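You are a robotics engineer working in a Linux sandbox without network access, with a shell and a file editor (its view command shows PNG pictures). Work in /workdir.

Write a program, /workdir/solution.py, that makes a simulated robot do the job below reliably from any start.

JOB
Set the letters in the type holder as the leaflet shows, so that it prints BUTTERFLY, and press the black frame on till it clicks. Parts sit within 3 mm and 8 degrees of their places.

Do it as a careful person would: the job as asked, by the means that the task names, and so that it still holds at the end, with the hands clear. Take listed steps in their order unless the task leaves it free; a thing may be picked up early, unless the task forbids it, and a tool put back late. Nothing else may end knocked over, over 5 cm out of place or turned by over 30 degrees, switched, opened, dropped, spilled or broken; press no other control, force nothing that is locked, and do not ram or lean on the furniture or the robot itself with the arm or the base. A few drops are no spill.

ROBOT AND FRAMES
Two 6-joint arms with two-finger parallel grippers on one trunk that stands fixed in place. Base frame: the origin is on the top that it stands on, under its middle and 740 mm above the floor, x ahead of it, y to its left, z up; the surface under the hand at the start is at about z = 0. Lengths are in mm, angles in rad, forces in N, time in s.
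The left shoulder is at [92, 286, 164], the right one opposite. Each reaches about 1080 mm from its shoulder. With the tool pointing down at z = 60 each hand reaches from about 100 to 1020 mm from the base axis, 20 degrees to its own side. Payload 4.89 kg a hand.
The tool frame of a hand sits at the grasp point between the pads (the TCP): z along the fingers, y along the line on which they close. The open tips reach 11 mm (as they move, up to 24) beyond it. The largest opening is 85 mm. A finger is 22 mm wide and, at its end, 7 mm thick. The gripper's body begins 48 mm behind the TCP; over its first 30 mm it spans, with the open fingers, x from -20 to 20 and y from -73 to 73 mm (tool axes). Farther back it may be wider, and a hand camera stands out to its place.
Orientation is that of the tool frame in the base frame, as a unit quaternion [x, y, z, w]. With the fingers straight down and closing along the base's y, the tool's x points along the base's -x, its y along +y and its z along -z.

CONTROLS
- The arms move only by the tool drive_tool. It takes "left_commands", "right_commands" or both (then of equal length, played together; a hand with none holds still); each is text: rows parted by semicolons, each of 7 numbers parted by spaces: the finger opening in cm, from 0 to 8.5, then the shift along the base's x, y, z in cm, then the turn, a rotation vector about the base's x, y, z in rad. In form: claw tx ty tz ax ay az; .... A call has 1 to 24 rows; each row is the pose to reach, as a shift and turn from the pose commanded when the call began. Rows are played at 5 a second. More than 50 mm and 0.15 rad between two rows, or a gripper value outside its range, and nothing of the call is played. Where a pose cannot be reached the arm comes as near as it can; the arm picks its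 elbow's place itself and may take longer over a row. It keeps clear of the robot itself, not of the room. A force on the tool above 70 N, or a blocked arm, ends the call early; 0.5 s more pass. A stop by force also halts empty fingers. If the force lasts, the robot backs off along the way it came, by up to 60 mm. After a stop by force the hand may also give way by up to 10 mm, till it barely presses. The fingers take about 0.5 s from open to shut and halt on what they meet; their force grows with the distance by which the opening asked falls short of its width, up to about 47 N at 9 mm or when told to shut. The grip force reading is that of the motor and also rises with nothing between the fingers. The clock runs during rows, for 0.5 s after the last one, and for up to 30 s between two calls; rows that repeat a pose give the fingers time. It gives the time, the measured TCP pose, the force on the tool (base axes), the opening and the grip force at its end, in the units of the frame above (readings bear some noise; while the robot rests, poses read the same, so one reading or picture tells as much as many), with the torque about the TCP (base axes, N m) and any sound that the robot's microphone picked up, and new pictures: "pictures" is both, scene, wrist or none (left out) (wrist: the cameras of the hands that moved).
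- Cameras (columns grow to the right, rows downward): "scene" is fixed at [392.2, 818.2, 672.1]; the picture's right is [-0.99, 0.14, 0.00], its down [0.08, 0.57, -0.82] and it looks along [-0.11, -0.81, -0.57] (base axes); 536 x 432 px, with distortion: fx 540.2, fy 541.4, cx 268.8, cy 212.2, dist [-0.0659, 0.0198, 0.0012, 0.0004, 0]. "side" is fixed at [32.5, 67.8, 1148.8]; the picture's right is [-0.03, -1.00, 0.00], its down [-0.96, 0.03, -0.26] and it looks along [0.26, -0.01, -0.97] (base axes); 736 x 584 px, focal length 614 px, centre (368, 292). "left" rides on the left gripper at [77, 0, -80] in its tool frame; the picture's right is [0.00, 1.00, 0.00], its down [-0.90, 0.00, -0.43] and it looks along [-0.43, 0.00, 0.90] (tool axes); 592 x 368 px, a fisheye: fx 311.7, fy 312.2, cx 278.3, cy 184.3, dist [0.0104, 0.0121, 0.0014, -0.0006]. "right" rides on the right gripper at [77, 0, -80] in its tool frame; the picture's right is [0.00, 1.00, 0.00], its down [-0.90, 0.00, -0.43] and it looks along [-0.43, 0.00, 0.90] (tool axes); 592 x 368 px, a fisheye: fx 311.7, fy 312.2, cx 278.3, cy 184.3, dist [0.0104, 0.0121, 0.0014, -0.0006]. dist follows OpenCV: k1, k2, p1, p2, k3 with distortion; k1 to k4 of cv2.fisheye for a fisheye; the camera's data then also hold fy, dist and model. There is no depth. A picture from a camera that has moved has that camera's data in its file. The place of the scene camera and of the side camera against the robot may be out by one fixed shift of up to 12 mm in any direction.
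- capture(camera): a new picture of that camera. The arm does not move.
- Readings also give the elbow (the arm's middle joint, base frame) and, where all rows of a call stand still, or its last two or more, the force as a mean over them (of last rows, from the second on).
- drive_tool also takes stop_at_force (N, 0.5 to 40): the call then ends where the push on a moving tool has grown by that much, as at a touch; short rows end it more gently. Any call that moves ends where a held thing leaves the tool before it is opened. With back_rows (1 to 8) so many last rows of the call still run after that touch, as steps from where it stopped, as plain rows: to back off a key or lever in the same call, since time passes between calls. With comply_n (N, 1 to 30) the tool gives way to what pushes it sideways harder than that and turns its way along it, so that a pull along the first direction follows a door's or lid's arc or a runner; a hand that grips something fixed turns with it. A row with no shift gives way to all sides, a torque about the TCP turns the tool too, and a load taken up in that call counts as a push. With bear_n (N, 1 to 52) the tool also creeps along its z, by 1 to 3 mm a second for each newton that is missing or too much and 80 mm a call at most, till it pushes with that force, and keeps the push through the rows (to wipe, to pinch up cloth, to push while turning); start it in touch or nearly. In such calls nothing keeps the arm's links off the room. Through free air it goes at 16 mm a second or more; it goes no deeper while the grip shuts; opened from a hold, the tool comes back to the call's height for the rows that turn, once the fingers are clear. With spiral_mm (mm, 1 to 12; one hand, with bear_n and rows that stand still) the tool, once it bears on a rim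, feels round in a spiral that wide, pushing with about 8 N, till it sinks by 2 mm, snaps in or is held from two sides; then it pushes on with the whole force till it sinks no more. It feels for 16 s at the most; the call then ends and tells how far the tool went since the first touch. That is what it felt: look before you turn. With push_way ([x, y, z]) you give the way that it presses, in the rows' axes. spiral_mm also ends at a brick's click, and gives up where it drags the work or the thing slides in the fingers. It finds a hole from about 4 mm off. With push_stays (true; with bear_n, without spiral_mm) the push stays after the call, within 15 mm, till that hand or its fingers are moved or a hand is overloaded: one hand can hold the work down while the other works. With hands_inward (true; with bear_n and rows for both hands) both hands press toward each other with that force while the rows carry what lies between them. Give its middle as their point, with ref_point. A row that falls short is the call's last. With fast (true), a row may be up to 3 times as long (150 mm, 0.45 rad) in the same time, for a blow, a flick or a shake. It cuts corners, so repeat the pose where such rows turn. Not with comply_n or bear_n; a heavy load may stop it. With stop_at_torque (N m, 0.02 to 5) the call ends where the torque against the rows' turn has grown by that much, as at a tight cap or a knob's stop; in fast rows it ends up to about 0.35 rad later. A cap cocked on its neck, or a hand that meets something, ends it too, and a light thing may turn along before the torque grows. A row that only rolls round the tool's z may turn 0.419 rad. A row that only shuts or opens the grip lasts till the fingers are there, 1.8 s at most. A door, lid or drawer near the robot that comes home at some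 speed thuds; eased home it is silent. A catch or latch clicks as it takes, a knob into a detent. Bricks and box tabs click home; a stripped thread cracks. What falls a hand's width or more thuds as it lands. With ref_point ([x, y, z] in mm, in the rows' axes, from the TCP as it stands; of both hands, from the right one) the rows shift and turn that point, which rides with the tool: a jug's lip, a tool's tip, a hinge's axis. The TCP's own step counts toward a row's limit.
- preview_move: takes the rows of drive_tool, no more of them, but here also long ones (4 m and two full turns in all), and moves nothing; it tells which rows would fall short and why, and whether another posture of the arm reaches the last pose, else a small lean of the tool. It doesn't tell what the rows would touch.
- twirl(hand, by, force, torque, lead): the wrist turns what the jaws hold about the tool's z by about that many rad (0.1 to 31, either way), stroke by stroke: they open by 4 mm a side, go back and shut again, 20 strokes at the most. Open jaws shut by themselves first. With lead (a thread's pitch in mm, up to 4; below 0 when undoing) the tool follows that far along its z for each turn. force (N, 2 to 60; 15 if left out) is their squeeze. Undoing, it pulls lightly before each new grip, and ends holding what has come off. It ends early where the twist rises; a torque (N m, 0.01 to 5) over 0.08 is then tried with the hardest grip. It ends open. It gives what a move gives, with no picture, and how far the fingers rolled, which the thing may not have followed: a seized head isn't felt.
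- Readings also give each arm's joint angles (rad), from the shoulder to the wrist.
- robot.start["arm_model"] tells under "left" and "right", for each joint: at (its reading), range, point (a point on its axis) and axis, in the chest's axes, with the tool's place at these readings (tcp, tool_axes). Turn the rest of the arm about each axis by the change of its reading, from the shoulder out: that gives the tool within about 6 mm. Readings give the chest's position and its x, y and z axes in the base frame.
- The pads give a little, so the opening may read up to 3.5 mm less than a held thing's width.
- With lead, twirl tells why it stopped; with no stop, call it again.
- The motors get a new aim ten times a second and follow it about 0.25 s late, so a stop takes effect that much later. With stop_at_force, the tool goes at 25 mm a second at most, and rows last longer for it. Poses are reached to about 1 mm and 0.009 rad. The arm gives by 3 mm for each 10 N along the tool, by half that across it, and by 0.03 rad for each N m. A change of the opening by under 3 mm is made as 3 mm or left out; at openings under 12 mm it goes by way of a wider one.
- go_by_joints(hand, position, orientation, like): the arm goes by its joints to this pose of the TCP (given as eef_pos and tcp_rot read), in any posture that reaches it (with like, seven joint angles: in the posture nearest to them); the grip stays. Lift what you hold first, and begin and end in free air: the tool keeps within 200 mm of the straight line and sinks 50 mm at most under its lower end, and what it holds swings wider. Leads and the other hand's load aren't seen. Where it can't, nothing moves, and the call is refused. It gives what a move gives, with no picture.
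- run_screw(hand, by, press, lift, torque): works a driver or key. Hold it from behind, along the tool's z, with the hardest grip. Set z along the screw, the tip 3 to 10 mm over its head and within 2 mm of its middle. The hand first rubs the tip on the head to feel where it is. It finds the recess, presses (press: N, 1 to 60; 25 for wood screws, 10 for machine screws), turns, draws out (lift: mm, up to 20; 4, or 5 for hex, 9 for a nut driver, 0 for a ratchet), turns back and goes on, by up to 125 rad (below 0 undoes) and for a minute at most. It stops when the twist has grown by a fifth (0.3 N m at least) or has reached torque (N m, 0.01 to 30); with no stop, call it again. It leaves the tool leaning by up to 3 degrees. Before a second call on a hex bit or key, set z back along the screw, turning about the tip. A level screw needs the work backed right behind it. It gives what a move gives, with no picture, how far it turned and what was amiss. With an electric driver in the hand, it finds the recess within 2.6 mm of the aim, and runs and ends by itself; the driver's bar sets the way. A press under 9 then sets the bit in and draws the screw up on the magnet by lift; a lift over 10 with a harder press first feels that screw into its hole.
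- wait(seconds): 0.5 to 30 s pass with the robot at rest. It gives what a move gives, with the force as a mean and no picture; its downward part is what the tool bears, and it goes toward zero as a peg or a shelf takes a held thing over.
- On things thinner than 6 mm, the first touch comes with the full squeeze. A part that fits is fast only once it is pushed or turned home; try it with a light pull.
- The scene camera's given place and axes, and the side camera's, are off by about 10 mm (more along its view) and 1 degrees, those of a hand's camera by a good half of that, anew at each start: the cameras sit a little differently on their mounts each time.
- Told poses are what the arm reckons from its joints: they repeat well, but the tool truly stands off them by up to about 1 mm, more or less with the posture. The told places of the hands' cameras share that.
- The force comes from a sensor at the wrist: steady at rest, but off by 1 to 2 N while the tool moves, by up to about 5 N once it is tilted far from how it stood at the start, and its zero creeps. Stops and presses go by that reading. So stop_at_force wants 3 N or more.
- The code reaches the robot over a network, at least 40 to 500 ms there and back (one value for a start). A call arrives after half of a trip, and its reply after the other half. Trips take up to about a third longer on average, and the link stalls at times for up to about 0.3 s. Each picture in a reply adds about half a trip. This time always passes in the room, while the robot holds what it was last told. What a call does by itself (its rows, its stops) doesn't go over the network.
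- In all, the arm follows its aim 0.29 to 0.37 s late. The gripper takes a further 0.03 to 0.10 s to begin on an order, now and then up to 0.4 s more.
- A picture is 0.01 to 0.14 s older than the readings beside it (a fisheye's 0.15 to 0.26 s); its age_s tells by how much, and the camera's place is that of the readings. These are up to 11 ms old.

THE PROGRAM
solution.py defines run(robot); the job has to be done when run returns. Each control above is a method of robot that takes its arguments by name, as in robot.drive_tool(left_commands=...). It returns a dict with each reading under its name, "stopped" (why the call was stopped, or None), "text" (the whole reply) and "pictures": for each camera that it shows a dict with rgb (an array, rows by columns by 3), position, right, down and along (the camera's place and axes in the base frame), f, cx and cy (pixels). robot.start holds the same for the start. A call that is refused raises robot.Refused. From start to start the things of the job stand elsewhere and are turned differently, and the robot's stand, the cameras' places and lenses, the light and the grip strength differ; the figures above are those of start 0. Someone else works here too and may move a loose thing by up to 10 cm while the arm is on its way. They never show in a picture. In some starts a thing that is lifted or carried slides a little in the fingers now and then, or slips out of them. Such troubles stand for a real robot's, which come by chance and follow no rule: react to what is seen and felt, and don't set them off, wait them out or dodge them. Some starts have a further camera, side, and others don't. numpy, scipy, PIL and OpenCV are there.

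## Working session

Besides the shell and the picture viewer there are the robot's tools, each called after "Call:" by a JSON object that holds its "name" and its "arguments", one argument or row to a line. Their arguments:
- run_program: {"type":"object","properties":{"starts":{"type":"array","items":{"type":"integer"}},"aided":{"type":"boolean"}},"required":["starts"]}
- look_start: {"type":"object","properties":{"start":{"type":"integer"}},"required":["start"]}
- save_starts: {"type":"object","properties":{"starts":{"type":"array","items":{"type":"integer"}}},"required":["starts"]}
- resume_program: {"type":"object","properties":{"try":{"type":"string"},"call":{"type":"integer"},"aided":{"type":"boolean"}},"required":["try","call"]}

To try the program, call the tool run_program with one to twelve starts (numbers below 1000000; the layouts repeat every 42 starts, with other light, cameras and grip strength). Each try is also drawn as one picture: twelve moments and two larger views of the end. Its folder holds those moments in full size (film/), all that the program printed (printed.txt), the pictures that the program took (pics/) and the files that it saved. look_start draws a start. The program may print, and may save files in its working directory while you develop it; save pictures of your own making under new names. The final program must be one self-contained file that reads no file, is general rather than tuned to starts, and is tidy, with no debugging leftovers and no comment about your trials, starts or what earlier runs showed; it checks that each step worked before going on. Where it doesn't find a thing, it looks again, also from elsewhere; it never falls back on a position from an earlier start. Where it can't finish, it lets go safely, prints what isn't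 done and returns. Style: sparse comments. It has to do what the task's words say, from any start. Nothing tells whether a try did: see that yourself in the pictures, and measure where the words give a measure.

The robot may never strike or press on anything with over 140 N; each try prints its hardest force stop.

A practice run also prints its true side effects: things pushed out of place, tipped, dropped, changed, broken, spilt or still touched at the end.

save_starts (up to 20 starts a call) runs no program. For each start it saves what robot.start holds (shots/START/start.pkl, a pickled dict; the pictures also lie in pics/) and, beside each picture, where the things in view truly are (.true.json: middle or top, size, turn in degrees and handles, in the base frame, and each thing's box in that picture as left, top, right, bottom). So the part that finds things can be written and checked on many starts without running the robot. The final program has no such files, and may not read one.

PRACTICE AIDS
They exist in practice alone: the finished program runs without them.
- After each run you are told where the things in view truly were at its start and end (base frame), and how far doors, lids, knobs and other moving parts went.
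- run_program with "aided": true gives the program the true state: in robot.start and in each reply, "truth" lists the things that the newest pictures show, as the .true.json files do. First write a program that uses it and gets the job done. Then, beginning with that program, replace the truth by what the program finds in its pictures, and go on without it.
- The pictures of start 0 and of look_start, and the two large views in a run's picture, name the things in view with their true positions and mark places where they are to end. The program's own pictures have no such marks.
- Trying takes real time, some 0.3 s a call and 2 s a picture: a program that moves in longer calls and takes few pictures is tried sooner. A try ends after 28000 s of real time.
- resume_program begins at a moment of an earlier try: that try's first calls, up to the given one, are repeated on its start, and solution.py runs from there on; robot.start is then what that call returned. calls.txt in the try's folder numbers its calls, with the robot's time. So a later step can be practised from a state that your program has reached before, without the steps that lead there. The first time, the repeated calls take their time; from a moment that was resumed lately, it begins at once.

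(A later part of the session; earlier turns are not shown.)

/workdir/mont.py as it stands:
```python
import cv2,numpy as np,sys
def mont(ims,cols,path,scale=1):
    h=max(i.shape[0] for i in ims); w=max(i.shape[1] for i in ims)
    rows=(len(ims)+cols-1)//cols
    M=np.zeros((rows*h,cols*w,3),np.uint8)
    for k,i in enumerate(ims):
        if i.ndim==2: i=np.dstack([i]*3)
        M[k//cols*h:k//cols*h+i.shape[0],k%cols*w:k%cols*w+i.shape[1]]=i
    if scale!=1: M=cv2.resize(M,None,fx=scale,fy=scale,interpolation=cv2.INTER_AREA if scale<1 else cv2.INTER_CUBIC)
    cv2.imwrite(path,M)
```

Call:
{"name": "run_program", "arguments": {
  "starts": [0]
}}

```text
start 0: the program ran to its end; ended at 123 s after 49 calls; force stops 0; side effects: none; picture: runs/007_start0/film.png
truly, at the start (base frame, mm): letter b stamp middle [331.0, 268.0, 23.0], turned -110.0 degrees; letter u stamp middle [222.0, -466.0, 15.0], turned -95.0 degrees; letter t stamp middle [207.0, 110.0, 7.0], turned -178.0 degrees; letter t stamp middle [325.0, -237.0, 23.0], turned -92.0 degrees; letter e stamp middle [323.0, 144.0, 23.0], turned -92.0 degrees; letter r stamp middle [209.0, 61.0, 7.0], turned 6.0 degrees; letter f stamp middle [174.0, -232.0, 15.0], turned -49.0 degrees; letter l stamp middle [119.0, 35.0, 15.0], turned -146.0 degrees; letter y stamp middle [498.0, 44.0, 15.0], turned -158.0 degrees; clamp frame middle [458.0, -330.0, 21.0], turned -88.0 degrees; stamp leaflet middle [629.0, -109.0, 133.0], turned -90.0 degrees; letter v stamp middle [361.0, -273.0, 23.0], turned -83.0 degrees; floral fabric middle [387.0, 430.0, 24.0], its own corners [[320.0, 520.0, 5.0], [261.0, 424.0, 0.0], [400.0, 341.0, 26.0], [510.0, 343.0, 1.0]], 23% lying open; type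 holder middle [317.0, -97.0, 16.0], turned -90.0 degrees; type board middle [378.0, -333.0, 9.0], turned -88.0 degrees; letter a stamp middle [357.0, 228.0, 23.0], turned -90.0 degrees
truly, at the end (base frame, mm): letter b stamp middle [331.0, 268.0, 23.0], turned -110.0 degrees; letter u stamp middle [222.0, -466.0, 15.0], turned -95.0 degrees; letter t stamp middle [207.0, 110.0, 7.0], turned -178.0 degrees; letter t stamp middle [325.0, -237.0, 23.0], turned -92.0 degrees; letter e stamp middle [323.0, 144.0, 23.0], turned -92.0 degrees; letter r stamp middle [209.0, 61.0, 7.0], turned 6.0 degrees; letter f stamp middle [174.0, -232.0, 15.0], turned -49.0 degrees; letter l stamp middle [119.0, 35.0, 15.0], turned -146.0 degrees; letter y stamp middle [498.0, 44.0, 15.0], turned -158.0 degrees; clamp frame middle [458.0, -330.0, 21.0], turned -88.0 degrees; type holder middle [317.0, -97.0, 16.0], turned -90.0 degrees; letter v stamp middle [361.0, -273.0, 23.0], turned -83.0 degrees; letter p stamp middle [357.0, 88.0, 23.0], turned -83.0 degrees; stamp leaflet middle [629.0, -109.0, 133.0], turned -90.0 degrees; type board middle [378.0, -333.0, 9.0], turned -88.0 degrees; letter board middle [357.0, 158.0, 4.0], turned -90.0 degrees
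.321, 0.0, 1.559, 1.681, 1.557, 0.068]
left t 90.5 [319.7 -94.2 105.5] err [ 0.083 -0.098  0.09 ] [-0.006 -0.002 -0.005] None gap 85.1 0.0 F [0.0, -0.1, 0.5] [0.869, 0.323, 0.0, 1.845, 2.173, 1.571, 1.665]
left t 93.2 [ 317.  -123.1  105.5] err [-0.203  0.     0.39 ] [ 0.003 -0.     0.001] None gap 85.1 0.1 F [-0.2, 0.6, -0.2] [0.904, 0.375, 0.0, 1.765, 2.138, 1.571, 2.475]
left t 95.3 [317.  -71.  129.6] err [-0.621  0.159  0.413] [ 0.    -0.005  0.003] None gap 85.1 0.1 F [0.3, 0.0, -0.2] [0.73, 0.152, 0.0, 2.114, 2.506, 1.316, 2.332]
left t 98.8 [ 304.5 -100.9  229.4] err [-0.345  0.453 -0.126] [0.002 0.001 0.   ] None gap 85.1 0.1 F [0.4, -0.2, -0.4] [0.819, 0.215, 0.0, 1.623, 1.749, 1.391, 1.11]
left t 103.3 [317 -97  90] err [ 0.1  0.3 -0.2] [-0.     0.003  0.002] None gap 17.6 0.1 F [-0.1, -0.1, 0.2] [0.874, 0.349, 0.0, 1.854, 2.201, 1.569, -0.693]
left t 105.0 [317.3 -97.   90. ] err [-0.2  0.3 -0.1] [-0.     0.003  0.002] None gap 17.6 0.0 F [-0.2, -0.1, 0.1] [0.874, 0.349, 0.0, 1.854, 2.199, 1.569, -0.693]
left t 106.7 [317.6 -97.   90. ] err [-0.5  0.3 -0.1] [-0.     0.003  0.002] None gap 17.6 0.0 F [-0.2, -0.2, 0.0] [0.874, 0.349, 0.0, 1.854, 2.199, 1.569, -0.693]
left t 108.4 [317.9 -97.   90. ] err [ 0.1  0.1 -0.1] [-0.     0.003  0.002] None gap 17.6 0.0 F [0.1, -0.1, 0.2] [0.873, 0.351, 0.0, 1.852, 2.199, 1.569, -0.695]
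left t 110.1 [318.2 -97.   90. ] err [-0.2  0.1 -0.1] [-0.     0.003  0.002] None gap 17.6 0.1 F [-0.5, -0.2, -0.2] [0.873, 0.351, 0.0, 1.852, 2.199, 1.569, -0.695]
left t 111.8 [318.5 -97.   90. ] err [-0.5  0.1 -0.1] [-0.     0.003  0.002] None gap 17.6 0.1 F [-0.3, 0.1, 0.2] [0.873, 0.351, 0.0, 1.852, 2.199, 1.569, -0.695]
left t 113.5 [318.5 -97.   90. ] err [-0.5  0.1 -0.1] [-0.     0.003 -0.001] None gap 17.6 0.1 F [-0.1, -0.1, -0.2] [0.873, 0.351, 0.0, 1.852, 2.199, 1.569, -0.695]
left t 115.3 [318.5 -97.   90. ] err [-0.5  0.1 -0.1] [-0.     0.003 -0.004] None gap 17.6 0.0 F [-0.2, -0.2, -0.2] [0.873, 0.351, 0.0, 1.852, 2.199, 1.569, -0.695]
left t 117.0 [318.5 -97.   90. ] err [-0.5  0.1 -0.1] [-0.     0.003 -0.007] None gap 17.6 0.1 F [-0.2, 0.0, 0.1] [0.873, 0.351, 0.0, 1.852, 2.199, 1.569, -0.695]
left t 118.7 [318.5 -97.   90. ] err [-0.5  0.1 -0.1] [-0.     0.003 -0.001] None gap 17.6 0.1 F [-0.5, -0.2, 0.4] [0.873, 0.351, 0.0, 1.852, 2.199, 1.569, -0.686]
left t 122.6 [350 -97 200] err [ 0.2 -0.2 -0.6] [-0.002 -0.002  0.   ] None gap 85.1 0.1 F [-0.4, -0.4, -0.5] [0.831, 0.258, 0.0, 1.66, 1.92, 1.571, 0.833]
```

```bash
cd /workdir; d=$(ls -d runs/* | tail -1); echo $d; cat $d/printed.txt | cut -c1-200 | head -60;  python3 - <<E
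import pickle,numpy as np
from scipy.spatial.transform import Rotation as Rot
np.set_printoptions(suppress=True, precision=4, linewidth=200)
L=pickle.load(open('$d/log.pkl','rb'))
for r in L:
    for side in ('left','right'):
        if side in r['pictures']:
            p=r['pictures'][side]; R=Rot.from_quat(r[side+'_tcp_rot']).as_matrix()
            print(side,r[side+'_eef_pos'],p['position'],np.round(R.T@(p['position']-r[side+'_eef_pos']),1),p['right'])
E
```

```text
runs/007_start0
right t 2.1 [ 400 -150  250] err [-0.4 -0.1 -0.1] [ 0.     0.    -0.002] None gap 85.1 0.1 F [-0.3, 0.4, 0.1] [0.358, -0.162, 0.0, 1.969, 1.806, 1.571, 0.358]
right t 4.4 [320.9 -97.  105.5] err [ 0.2  -0.2  -0.31] [0. 0. 0.] None gap 85.1 0.1 F [-0.1, -0.2, 0.1] [0.562, -0.037, 0.0, 2.272, 2.234, 1.571, 0.562]
right t 6.7 [347.9 -97.  128.2] err [ 0.114 -0.3   -0.164] [0.    0.001 0.002] None gap 85.1 0.1 F [-1.2, -0.3, -0.7] [0.429, 0.12, 0.0, 1.984, 1.738, 1.408, 0.398]
right t 9.4 [299.  -97.  103.4] err [-0.502  0.2    0.221] [-0.    -0.001  0.002] None gap 85.1 0.1 F [0.2, 0.2, -0.3] [0.716, -0.091, 0.0, 2.44, 2.58, 1.766, 0.691]
right t 12.3 [319.7 -99.8 105.5] err [-0.117 -0.202 -0.11 ] [-0.001  0.003  0.001] None gap 85.1 0.1 F [-0.7, -0.3, -0.6] [0.559, -0.045, 0.0, 2.278, 2.231, 1.571, 1.358]
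right t 15.0 [317.  -70.9 105.5] err [ 0.297  0.4   -0.31 ] [-0.     0.003 -0.004] None gap 85.1 0.1 F [-0.4, 0.0, -0.3] [0.621, 0.009, 0.0, 2.225, 2.234, 1.569, 2.194]
right t 17.1 [ 317.  -123.   129.6] err [0.079 0.141 0.213] [-0.002 -0.004 -0.003] None gap 85.1 0.0 F [-0.1, 0.5, -0.4] [0.286, -0.269, 0.0, 2.457, 2.293, 1.239, 1.876]
right t 19.8 [317.  -49.  103.4] err [ 0.114  0.102 -0.279] [ 0.     0.001 -0.001] None gap 85.1 0.1 F [-0.9, -0.3, -0.4] [0.778, 0.18, 0.0, 2.007, 1.974, 1.78, 2.372]
right t 22.9 [314.7 -94.6 190.6] err [ 0.338  0.492 -0.208] [ 0.001 -0.005  0.001] None gap 85.1 0.1 F [-1.3, 0.7, -0.8] [0.459, -0.18, 0.0, 2.14, 1.902, 1.382, 1.251]
right t 26.9 [319.7 -94.2 105.5] err [ 0.283  0.202 -0.21 ] [-0.003  0.001 -0.001] None gap 85.1 0.2 F [0.0, 0.2, 0.1] [0.572, -0.031, 0.0, 2.264, 2.231, 1.574, -0.227]
right t 29.6 [ 317.  -123.1  105.5] err [-0.303 -0.3   -0.21 ] [ 0.003 -0.    -0.005] None gap 85.1 0.0 F [-0.1, 0.2, -0.7] [0.508, -0.098, 0.0, 2.327, 2.229, 1.569, -1.058]
right t 31.7 [317.  -71.  129.6] err [0.479 0.459 0.213] [-0.003 -0.003  0.001] None gap 85.1 0.1 F [-0.5, -0.9, -0.7] [0.766, 0.126, 0.0, 1.991, 1.871, 1.822, -0.773]
right t 35.2 [ 304.5 -100.9  229.4] err [ 0.255  0.053 -0.826] [-0.001  0.    -0.003] None gap 85.1 0.1 F [-1.0, 0.5, -0.7] [0.545, -0.131, 0.0, 1.96, 1.634, 1.522, 0.243]
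right t 39.7 [317 -97  90] err [ 0.2 -0.1 -0.1] [-0.     0.003 -0.002] None gap 17.6 0.1 F [-0.8, 0.2, -0.7] [0.567, -0.012, 0.0, 2.299, 2.283, 1.569, 2.14]
right t 41.4 [317.3 -97.   90. ] err [-0.1 -0.1 -0.1] [-0.     0.003 -0.002] None gap 17.6 0.1 F [-0.8, 0.5, -0.4] [0.567, -0.012, 0.0, 2.299, 2.283, 1.569, 2.138]
right t 43.0 [317.6 -97.   90. ] err [-0.4 -0.1 -0.1] [-0.     0.003 -0.002] None gap 17.6 0.1 F [-0.8, 0.1, -0.2] [0.567, -0.012, 0.0, 2.299, 2.283, 1.569, 2.138]
right t 44.7 [317.9 -97.   90. ] err [ 0.3  0.  -0.3] [-0.     0.003 -0.002] None gap 17.6 0.0 F [-1.2, -0.2, 0.0] [0.565, -0.01, 0.0, 2.297, 2.283, 1.569, 2.136]
right t 46.4 [318.2 -97.   90. ] err [ 0.   0.  -0.3] [-0.     0.003 -0.002] None gap 17.6 0.0 F [-0.9, 0.4, 0.2] [0.565, -0.01, 0.0, 2.297, 2.283, 1.569, 2.136]
right t 48.1 [318.5 -97.   90. ] err [-0.3  0.  -0.3] [-0.     0.003 -0.002] None gap 17.6 0.1 F [-1.5, 0.0, 0.3] [0.565, -0.01, 0.0, 2.297, 2.283, 1.569, 2.136]
right t 49.7 [318.5 -97.   90. ] err [-0.3  0.  -0.3] [-0.     0.003 -0.005] None gap 17.6 0.0 F [-1.2, 0.1, 0.0] [0.565, -0.01, 0.0, 2.297, 2.283, 1.569, 2.136]
right t 51.4 [318.5 -97.   90. ] err [-0.3  0.  -0.3] [-0.     0.003  0.   ] None gap 17.6 0.1 F [-1.2, 0.3, -0.5] [0.565, -0.01, 0.0, 2.297, 2.283, 1.569, 2.128]
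right t 53.1 [318.5 -97.   90. ] err [-0.3  0.  -0.3] [-0.     0.003 -0.003] None gap 17.6 0.0 F [-1.2, 0.2, -0.6] [0.565, -0.01, 0.0, 2.297, 2.283, 1.569, 2.128]
right t 54.8 [318.5 -97.   90. ] err [-0.3  0.  -0.3] [-0.     0.003 -0.006] None gap 17.6 0.1 F [-1.1, 0.5, -0.7] [0.565, -0.01, 0.0, 2.297, 2.285, 1.569, 2.128]
right t 58.7 [350 -97 200] err [-0.1  0.   0. ] [0.002 0.    0.004] None gap 85.1 0.1 F [-1.0, -0.1, -1.4] [0.524, -0.124, 0.0, 2.07, 1.948, 1.569, 0.522]
right t 61.8 [ 400 -420  300] err [ 0.1 -0.2 -0.3] [0.004 0.    0.004] None gap 85.1 0.1 F [-0.9, 0.7, -0.1] [-0.408, -0.436, 0.0, 2.026, 1.588, 1.567, -0.41]
left t 65.0 [400 150 250] err [-0.6  0.4 -0.4] [-0.002  0.002 -0.002] None gap 85.1 0.0 F [0.3, 0.4, 0.0] [0.356, -0.162, 0.0, 1.969, 1.805, 1.569, 0.354]
left t 68.0 [320.9 -97.  105.5] err [ 0.2  -0.1  -0.21] [ 0.     0.002 -0.002] None gap 85.1 0.2 F [-0.3, 0.4, 0.1] [0.869, 0.332, 0.0, 1.831, 2.161, 1.569, 0.867]
left t 70.2 [347.9 -97.  128.2] err [ 0.414 -0.1    0.136] [-0.001  0.001  0.006] None gap 85.1 0.2 F [0.2, -0.1, -1.0] [0.723, 0.435, 0.0, 1.58, 1.71, 1.307, 0.688]
left t 72.9 [299.  -97.  103.4] err [-0.102  0.2   -0.079] [-0.002 -0.001 -0.   ] None gap 85.1 0.1 F [0.0, 0.4, 0.6] [1.009, 0.302, 0.0, 1.963, 2.431, 1.824, 0.988]
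left t 75.8 [319.7 -99.8 105.5] err [-0.317  0.298  0.29 ] [ 0.001  0.002 -0.001] None gap 85.1 0.1 F [-0.4, -0.4, -0.4] [0.874, 0.333, 0.0, 1.826, 2.159, 1.569, 0.073]
left t 78.6 [317.  -70.9 105.5] err [ 0.097 -0.3   -0.41 ] [-0.003  0.006  0.005] None gap 85.1 0.0 F [-0.1, -0.3, -0.2] [0.843, 0.279, 0.0, 1.904, 2.182, 1.566, -0.723]
left t 80.7 [ 317.  -123.   129.6] err [-0.421  0.641 -0.287] [-0.002 -0.002  0.   ] None gap 85.1 0.1 F [-1.1, 0.5, -1.4] [0.981, 0.501, 0.0, 1.464, 1.674, 1.763, -0.559]
left t 83.4 [317.  -49.  103.4] err [-0.286  0.402 -0.079] [0.002 0.003 0.002] None gap 85.1 0.0 F [0.1, -1.2, 0.4] [0.71, 0.166, 0.0, 2.159, 2.52, 1.346, -0.836]
left t 86.5 [314.7 -94.6 190.6] err [-0.062 -0.008  0.092] [ 0.    -0.     0.001] None gap 85.1 0.0 F [-0.4, 0.5, -1.2] [0.869, 0.321, 0.0, 1.559, 1.681, 1.557, 0.068]
left t 90.5 [319.7 -94.2 105.5] err [ 0.083 -0.098  0.09 ] [-0.006 -0.002 -0.005] None gap 85.1 0.0 F [0.0, -0.1, 0.5] [0.869, 0.323, 0.0, 1.845, 2.173, 1.571, 1.665]
left t 93.2 [ 317.  -123.1  105.5] err [-0.203  0.     0.39 ] [ 0.003 -0.     0.001] None gap 85.1 0.1 F [-0.2, 0.6, -0.2] [0.904, 0.375, 0.0, 1.765, 2.138, 1.571, 2.475]
left t 95.3 [317.  -71.  129.6] err [-0.621  0.159  0.413] [ 0.    -0.005  0.003] None gap 85.1 0.1 F [0.3, 0.0, -0.2] [0.73, 0.152, 0.0, 2.114, 2.506, 1.316, 2.332]
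left t 98.8 [ 304.5 -100.9  229.4] err [-0.345  0.453 -0.126] [0.002 0.001 0.   ] None gap 85.1 0.1 F [0.4, -0.2, -0.4] [0.819, 0.215, 0.0, 1.623, 1.749, 1.391, 1.11]
left t 103.3 [317 -97  90] err [ 0.1  0.3 -0.2] [-0.     0.003  0.002] None gap 17.6 0.1 F [-0.1, -0.1, 0.2] [0.874, 0.349, 0.0, 1.854, 2.201, 1.569, -0.693]
left t 105.0 [317.3 -97.   90. ] err [-0.2  0.3 -0.1] [-0.     0.003  0.002] None gap 17.6 0.0 F [-0.2, -0.1, 0.1] [0.874, 0.349, 0.0, 1.854, 2.199, 1.569, -0.693]
left t 106.7 [317.6 -97.   90. ] err [-0.5  0.3 -0.1] [-0.     0.003  0.002] None gap 17.6 0.0 F [-0.2, -0.2, 0.0] [0.874, 0.349, 0.0, 1.854, 2.199, 1.569, -0.693]
left t 108.4 [317.9 -97.   90. ] err [ 0.1  0.1 -0.1] [-0.     0.003  0.002] None gap 17.6 0.0 F [0.1, -0.1, 0.2] [0.873, 0.351, 0.0, 1.852, 2.199, 1.569, -0.695]
left t 110.1 [318.2 -97.   90. ] err [-0.2  0.1 -0.1] [-0.     0.003  0.002] None gap 17.6 0.1 F [-0.5, -0.2, -0.2] [0.873, 0.351, 0.0, 1.852, 2.199, 1.569, -0.695]
left t 111.8 [318.5 -97.   90. ] err [-0.5  0.1 -0.1] [-0.     0.003  0.002] None gap 17.6 0.1 F [-0.3, 0.1, 0.2] [0.873, 0.351, 0.0, 1.852, 2.199, 1.569, -0.695]
left t 113.5 [318.5 -97.   90. ] err [-0.5  0.1 -0.1] [-0.     0.003 -0.001] None gap 17.6 0.1 F [-0.1, -0.1, -0.2] [0.873, 0.351, 0.0, 1.852, 2.199, 1.569, -0.695]
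left t 115.3 [318.5 -97.   90. ] err [-0.5  0.1 -0.1] [-0.     0.003 -0.004] None gap 17.6 0.0 F [-0.2, -0.2, -0.2] [0.873, 0.351, 0.0, 1.852, 2.199, 1.569, -0.695]
left t 117.0 [318.5 -97.   90. ] err [-0.5  0.1 -0.1] [-0.     0.003 -0.007] None gap 17.6 0.1 F [-0.2, 0.0, 0.1] [0.873, 0.351, 0.0, 1.852, 2.199, 1.569, -0.695]
left t 118.7 [318.5 -97.   90. ] err [-0.5  0.1 -0.1] [-0.     0.003 -0.001] None gap 17.6 0.1 F [-0.5, -0.2, 0.4] [0.873, 0.351, 0.0, 1.852, 2.199, 1.569, -0.686]
left t 122.6 [350 -97 200] err [ 0.2 -0.2 -0.6] [-0.002 -0.002  0.   ] None gap 85.1 0.1 F [-0.4, -0.4, -0.5] [0.831, 0.258, 0.0, 1.66, 1.92, 1.571, 0.833]
left [573.7, 403.7, 344.3] [496.5 404.8 424.5] [ 77.4   0.8 -80. ] [ 0.0022  1.     -0.0024]
right [534.5, -170.4, 329.2] [ 457.8 -170.6  409.3] [ 76.7  -0.2 -80.1] [ 0.0012  1.     -0.0001]
left [573.7, 403.7, 344.3] [496.5 404.8 424.5] [ 77.4   0.8 -80. ] [ 0.0022  1.     -0.0024]
right [534.5, -170.4, 329.2] [ 457.8 -170.6  409.3] [ 76.7  -0.2 -80.1] [ 0.0012  1.     -0.0001]
right [321.1, -97.2, 105.2] [244.6 -97.5 185.3] [ 76.5  -0.3 -80.1] [ 0.001   1.     -0.0004]
right [348.0, -97.3, 128.0] [308.1 -97.8 231.7] [ 77.2  -0.4 -79.9] [-0.0007  1.      0.0003]
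right [298.5, -96.8, 103.6] [201.5 -97.3 157.5] [ 76.7  -0.3 -80.2] [-0.0014  1.      0.0008]
right [319.6, -100.0, 105.4] [266.2 -45.2 185.6] [ 76.6  -0.3 -80.1] [ 0.7173  0.6968 -0.0013]
right [317.3, -70.5, 105.2] [317.7   5.8 185.5] [ 76.3  -0.  -80.3] [ 1.     -0.0031 -0.0005]
right [317.1, -122.9, 129.8] [316.9 -77.8 231.4] [ 77.1   0.1 -80.1] [ 1.     -0.0024  0.0042]
right [317.1, -48.9, 103.1] [317.4  47.8 157. ] [ 76.5   0.2 -80. ] [ 1.     -0.0007  0.0003]
right [315.0, -94.1, 190.4] [273.2 -51.9 283.9] [ 76.6  -0.2 -80.1] [0.717  0.6971 0.004 ]
right [320.0, -94.0, 105.3] [ 266.5 -149.1  186. ] [ 77.   -0.2 -80.5] [-0.7164  0.6977 -0.0029]
right [316.7, -123.4, 105.3] [ 316.4 -200.7  185.3] [ 77.1  -0.1 -80.2] [-1.      0.0058 -0.0002]
right [317.5, -70.5, 129.8] [ 317.4 -115.6  231.4] [ 77.4  -0.2 -79.8] [-1.     -0.0003 -0.0022]
right [304.8, -100.8, 228.6] [ 248.  -118.7  322.8] [ 77.1  -0.6 -80.4] [-0.2924  0.9564  0.0002]
right [317.2, -97.1, 89.9] [317.6 -20.5 170.1] [ 76.6   0.1 -80.2] [ 1.     -0.0022 -0.0014]
right [317.2, -97.1, 89.9] [317.5 -20.6 170.1] [ 76.5  -0.  -80.2] [ 1.     -0.0016 -0.0015]
right [317.2, -97.1, 89.9] [317.5 -20.6 170.1] [ 76.5  -0.  -80.2] [ 1.     -0.0015 -0.0015]
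right [318.2, -97.0, 89.7] [318.7 -20.6 170. ] [ 76.4   0.2 -80.3] [ 1.     -0.0014 -0.0017]
right [318.2, -97.0, 89.7] [318.6 -20.6 170. ] [ 76.4   0.1 -80.3] [ 1.     -0.0013 -0.0016]
right [318.2, -97.0, 89.7] [318.6 -20.6 170. ] [ 76.4   0.1 -80.3] [ 1.     -0.0013 -0.0017]
right [318.2, -97.0, 89.7] [318.6 -20.6 170. ] [ 76.4   0.1 -80.3] [ 1.     -0.0014 -0.0017]
right [318.2, -97.0, 89.7] [317.7 -20.4 169.9] [ 76.6  -0.2 -80.2] [ 1.      0.0074 -0.0019]
right [318.2, -97.0, 89.7] [317.7 -20.4 169.9] [ 76.6  -0.2 -80.2] [ 1.      0.0073 -0.0018]
right [318.2, -97.0, 89.7] [317.7 -20.4 169.9] [ 76.6  -0.2 -80.2] [ 1.      0.0073 -0.0018]
left [321.1, -97.1, 105.3] [243.9 -96.3 185.6] [ 77.4   0.6 -80.1] [0.0019 1.     0.0001]
left [348.3, -97.1, 128.3] [308.2 -96.6 232.3] [ 77.5   0.7 -80.1] [-0.0049  1.     -0.0028]
left [298.9, -96.8, 103.3] [201.3 -96.2 157.3] [ 77.2   0.5 -80.5] [ 0.0005  1.     -0.0011]
left [319.4, -99.5, 105.8] [265.8 -43.6 185.9] [ 77.6   0.3 -80. ] [ 0.7181  0.696  -0.0019]
left [317.1, -71.2, 105.1] [316.6   6.5 184.9] [ 77.5  -0.5 -80. ] [ 1.      0.0058 -0.0036]
left [316.6, -122.4, 129.3] [316.  -76.7 230.9] [ 77.6  -0.4 -79.9] [1.     0.0009 0.0028]
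left [316.7, -48.6, 103.3] [316.2  48.9 157.7] [ 77.2  -0.4 -80.6] [ 1.      0.0026 -0.0016]
left [314.6, -94.6, 190.7] [272.9 -51.6 284.5] [ 77.3   0.2 -80. ] [0.7173 0.6968 0.0001]
left [319.8, -94.3, 105.6] [ 265.3 -148.5  185.6] [ 77.    0.5 -79.8] [-0.7145  0.6996 -0.0061]
left [316.8, -123.1, 105.9] [ 316.6 -199.8  185.7] [ 76.5   0.2 -80. ] [-1.      0.0001 -0.0005]
left [316.4, -70.8, 130.0] [ 315.9 -115.3  231.5] [ 76.6   0.1 -80.1] [-1.     -0.0009 -0.0057]
left [304.2, -100.4, 229.3] [ 247.2 -117.8  322.9] [ 77.    0.4 -79.9] [-0.2946  0.9556  0.0007]
left [317.1, -96.7, 89.8] [316.9 -19.4 170. ] [ 77.3  -0.2 -80.2] [ 1.      0.0034 -0.002 ]
left [317.1, -96.7, 89.9] [316.9 -19.4 170.1] [ 77.3  -0.2 -80.2] [ 1.      0.0039 -0.002 ]
left [317.1, -96.7, 89.9] [316.9 -19.4 170.1] [ 77.3  -0.2 -80.2] [ 1.      0.0039 -0.002 ]
left [318.0, -96.9, 89.9] [317.9 -19.5 169.8] [ 77.4  -0.1 -79.9] [ 1.      0.004  -0.0025]
left [318.0, -96.9, 89.9] [317.9 -19.5 169.8] [ 77.4  -0.1 -79.9] [ 1.      0.004  -0.0025]
left [318.0, -96.9, 89.9] [317.9 -19.5 169.9] [ 77.4  -0.1 -80. ] [ 1.      0.004  -0.0025]
left [318.0, -96.9, 89.9] [317.9 -19.5 169.9] [ 77.4  -0.1 -80. ] [ 1.      0.004  -0.0025]
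left [318.0, -96.9, 89.9] [317.9 -19.5 169.8] [ 77.4  -0.1 -79.9] [ 1.      0.004  -0.0025]
left [318.0, -96.9, 89.9] [317.9 -19.5 169.9] [ 77.4  -0.1 -80. ] [ 1.      0.004  -0.0025]
left [318.0, -96.9, 89.9] [317.1 -19.6 170.1] [ 77.3  -0.3 -80.2] [ 0.9999  0.0128 -0.0021]
```

```bash
cd /workdir; cat > vis0.py <<'E'
import numpy as np, cv2, pickle, json
from scipy.spatial.transform import Rotation as Rot
np.set_printoptions(suppress=True, precision=3, linewidth=200)
def rot(v): return Rot.from_rotvec(v).as_matrix()
def pose(p, R=None):
    T=np.eye(4); T[:3,3]=p
    if R is not None: T[:3,:3]=R
    return T
def twist(v): return pose(v[:3], rot(v[3:]))
def apply(T,P): return P@T[:3,:3].T+T[:3,3]
MOUNT=pose([77,0,-80.], np.column_stack([[0,1,0],[-0.9026,0,-0.4305],[-0.4305,0,0.9026]]))
def sample(img, uv):
    sh=uv.shape[:-1]; m=uv.reshape(-1,2).astype(np.float32); n=len(m)
    m=np.resize(m,(-(-n//1024)*1024,2)).reshape(-1,1024,2)
    o=cv2.remap(img,m,None,cv2.INTER_CUBIC,borderMode=cv2.BORDER_REPLICATE)
    return o.reshape(-1,*img.shape[2:])[:n].reshape(sh+img.shape[2:])
class View:
    def __init__(s,pic,tool=None):
        s.pic=pic; s.rgb=pic['rgb']
        s.told=pose(pic['position'],Rot.from_matrix(np.column_stack([pic['right'],pic['down'],pic['along']])).as_matrix())
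        s.tool=tool
        s.cam=s.told
        s.tone=cv2.GaussianBlur(np.sqrt(s.rgb.astype(np.float32)+8),(0,0),0.6)
    def project(s,P,cam=None):
        cam=s.cam if cam is None else cam
        Q=(P-cam[:3,3])@cam[:3,:3]
        r=np.hypot(Q[...,0],Q[...,1])+1e-9; t=np.arctan2(r,Q[...,2]); k=s.pic['dist']; t2=t*t
        d=t*(1+t2*(k[0]+t2*(k[1]+t2*(k[2]+t2*k[3]))))/r
        return np.stack([s.pic['f']*d*Q[...,0]+s.pic['cx'],s.pic['fy']*d*Q[...,1]+s.pic['cy']],-1)
def load(run):
    V=[]
    for r in pickle.load(open(f'runs/{run}/log.pkl','rb'))[2:]:
        for side in('left','right'):
            if side in r['pictures']:
                v=View(r['pictures'][side],pose(r[side+'_eef_pos'],Rot.from_quat(r[side+'_tcp_rot']).as_matrix())); v.side=side; v.gap=r[side+'_finger_gap']; V.append(v)
    return V
def seg(a,b,n):
    a,b=np.array(a,float),np.array(b,float); t=(np.arange(n)+.5)/n; t=0.08+0.84*t
    return a+t[:,None]*(b-a), np.tile((b-a)/np.linalg.norm(b-a),(n,1))
def rect(cx,cy,hx,hy,z,nx,ny):
    return [seg([cx-hx,cy+s*hy,z],[cx+hx,cy+s*hy,z],nx) for s in(-1,1)]+[seg([cx+s*hx,cy-hy,z],[cx+s*hx,cy+hy,z],ny) for s in(-1,1)]
def cat(L): return np.concatenate([a for a,b in L]),np.concatenate([b for a,b in L])
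def find_edges(v,uv,n,reach):
    off=np.arange(-reach-1,reach+1.01,0.25)
    prof=sample(v.tone,uv[:,None]+off[None,:,None]*n[:,None])
    g=np.linalg.norm(prof[:,4:]-prof[:,:-4],axis=2); off=off[2:-2]
    i=np.argmax(g*np.exp(-0.5*(off/reach)**2),1); k=np.arange(len(i))
    for _ in range(3):
        i=np.clip(i,1,len(off)-2); i=i+(g[k,i+1]>g[k,i])-(g[k,i-1]>g[k,i]).astype(int)
    ok=(i>0)&(i<len(off)-1); i=np.clip(i,1,len(off)-2)
    a,b,c=g[k,i-1],g[k,i],g[k,i+1]
    d=off[i]+0.25*np.clip(0.5*(a-c)/(a-2*b+c-1e-9),-1,1)
    h,w=v.rgb.shape[:2]
    ok&=(uv[:,0]>3)&(uv[:,0]<w-4)&(uv[:,1]>3)&(uv[:,1]<h-4)
    return d,b*ok
def fit(x,model,reaches,prior,eps=None,x0=None):
    """model(x) -> list of (view, uv, uv_tangent)"""
    x=np.array(x,float); x0=x.copy() if x0 is None else x0
    for reach in reaches:
        M=model(x); N=[];D=[];W=[]
        for v,uv,ut in M:
            t=ut-uv; t/=np.linalg.norm(t,axis=1,keepdims=True); n=t[:,::-1]*[1,-1]
            d,g=find_edges(v,uv,n,reach); N.append(n);D.append(d);W.append(np.clip((g-0.15)/0.8,0,1))
        N,D,W=map(np.concatenate,(N,D,W)); U=np.concatenate([m[1] for m in M])
        J=[]
        for i in range(len(x)):
            e=np.zeros(len(x)); e[i]=1e-4
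            J.append(((np.concatenate([m[1] for m in model(x+e)])-U)*N).sum(1)/1e-4)
        J=np.array(J).T; dx=np.zeros(len(x))
        for it in range(6):
            r=D-J@dx; w=W/(1+(r/max(0.4,reach/3/(1+it*0.3)))**2)**2
            dx=np.linalg.solve(J.T@(w[:,None]*J)+np.diag(prior**-2.),J.T@(w*D)+(x0-x)/prior**2)
        x+=dx
    return x,r,W
def draw(v,uv,s=3,col=(0,0,255),im=None):
    if im is None: im=cv2.resize(v.rgb[:,:,::-1],None,fx=s,fy=s,interpolation=cv2.INTER_CUBIC)
    for p in uv: cv2.circle(im,tuple(np.round(((p+.5)*s-.5)*8).astype(int).tolist()),8,col,-1,cv2.LINE_AA,3)
    return im
E
cat > m1.py <<'E'
from vis0 import *
from mont import mont
V=load('007_start0')
def holder(d):
    a,b,pitch,c,e,z=d
    L=rect(0,0,b,a,32,10,40)
    for i in range(9): L+=rect(0,(i-4)*pitch,e,c,z,5,3)
    return cat(L)
# coarse init: search image shift on first view
for side in ('right','left'):
  for src in ('cam','tool'):
    W=[v for v in V if v.side==side][:13]
    def model(x):
        P,T=holder(x[10:]); H=twist(np.r_[x[6:9],0,0,x[9]])
        P,T=apply(H,P),apply(H,P+0.1*T)
        out=[]
        for v in W:
            cam=(v.told if src=='cam' else v.tool@MOUNT)@twist(x[:6])
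            out.append((v,v.project(P,cam),v.project(T,cam)))
        return out
    x=np.array([0,0,0,0,0,0,317,-97,0,0,85,24,17,7.5,12.5,31.5])
    pr=np.array([10,10,10,.02,.02,.02,.01,.01,.01,1e-4,1e-3,1e-3,1e-3,1e-3,1e-3,1e-3])
    if src=='cam':
        best=[]
        for dx in (-8,-4,0,4,8):
          for dy in (-8,-4,0,4,8):
            x[:2]=dx,dy
            xx,r,w=fit(x,model,[10,6,3],pr); best.append(((w*(abs(r)<0.7)).mean(),xx))
        xb=max(best,key=lambda t:t[0])[1]; print(max(b[0] for b in best),xb)
    pr=np.array([10,10,10,.02,.02,.02,5,5,5,.1,2,2,1,1,1,1.])
    x,r,w=fit(xb,model,[5,4,3,2,2,1.5,1.5],pr)
    print(side,src,x,np.median(abs(r[w>.5])),(w*(abs(r)<0.4)).mean())
    if src=='cam':
        M=model(x); mont([draw(m[0],m[1],2) for m in M[:6]],2,f'v/{side}.png',0.8)
E
time python3 m1.py
```

```text
0.43344522 [ -2.784   0.637  -6.789  -0.01    0.027   0.008 316.999 -97.001   0.     -0.     85.     24.     17.      7.5    12.5    31.5  ]
right cam [ -0.059   0.228  -4.713  -0.012   0.014   0.003 317.084 -97.424   0.07   -0.     84.06   23.186  16.969   8.602  12.862  30.639] 0.3716747459001639 0.49910942
right tool [ -0.117   0.379  -4.053  -0.011   0.015   0.003 316.866 -97.032  -0.351  -0.     83.897  23.113  16.9     8.495  12.783  30.978] 0.3919113856595407 0.4773371
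0.4009167 [  3.192   2.669  -6.694  -0.012  -0.003   0.005 316.998 -96.999  -0.      0.     85.     24.     17.      7.5    12.5    31.5  ]
left cam [  3.494   2.038  -9.895  -0.01   -0.002   0.008 315.689 -96.348  -1.303   0.001  85.197  23.571  17.38    7.615  12.754  31.816] 0.3617098435790172 0.4980441
left tool [  4.222   1.502  -9.756  -0.013  -0.005   0.013 315.841 -96.778  -1.449  -0.005  85.117  23.581  17.369   7.613  12.815  31.782] 0.35084733838669835 0.5010773
real	0m8.486s
user	0m8.199s
sys	0m0.341s
```

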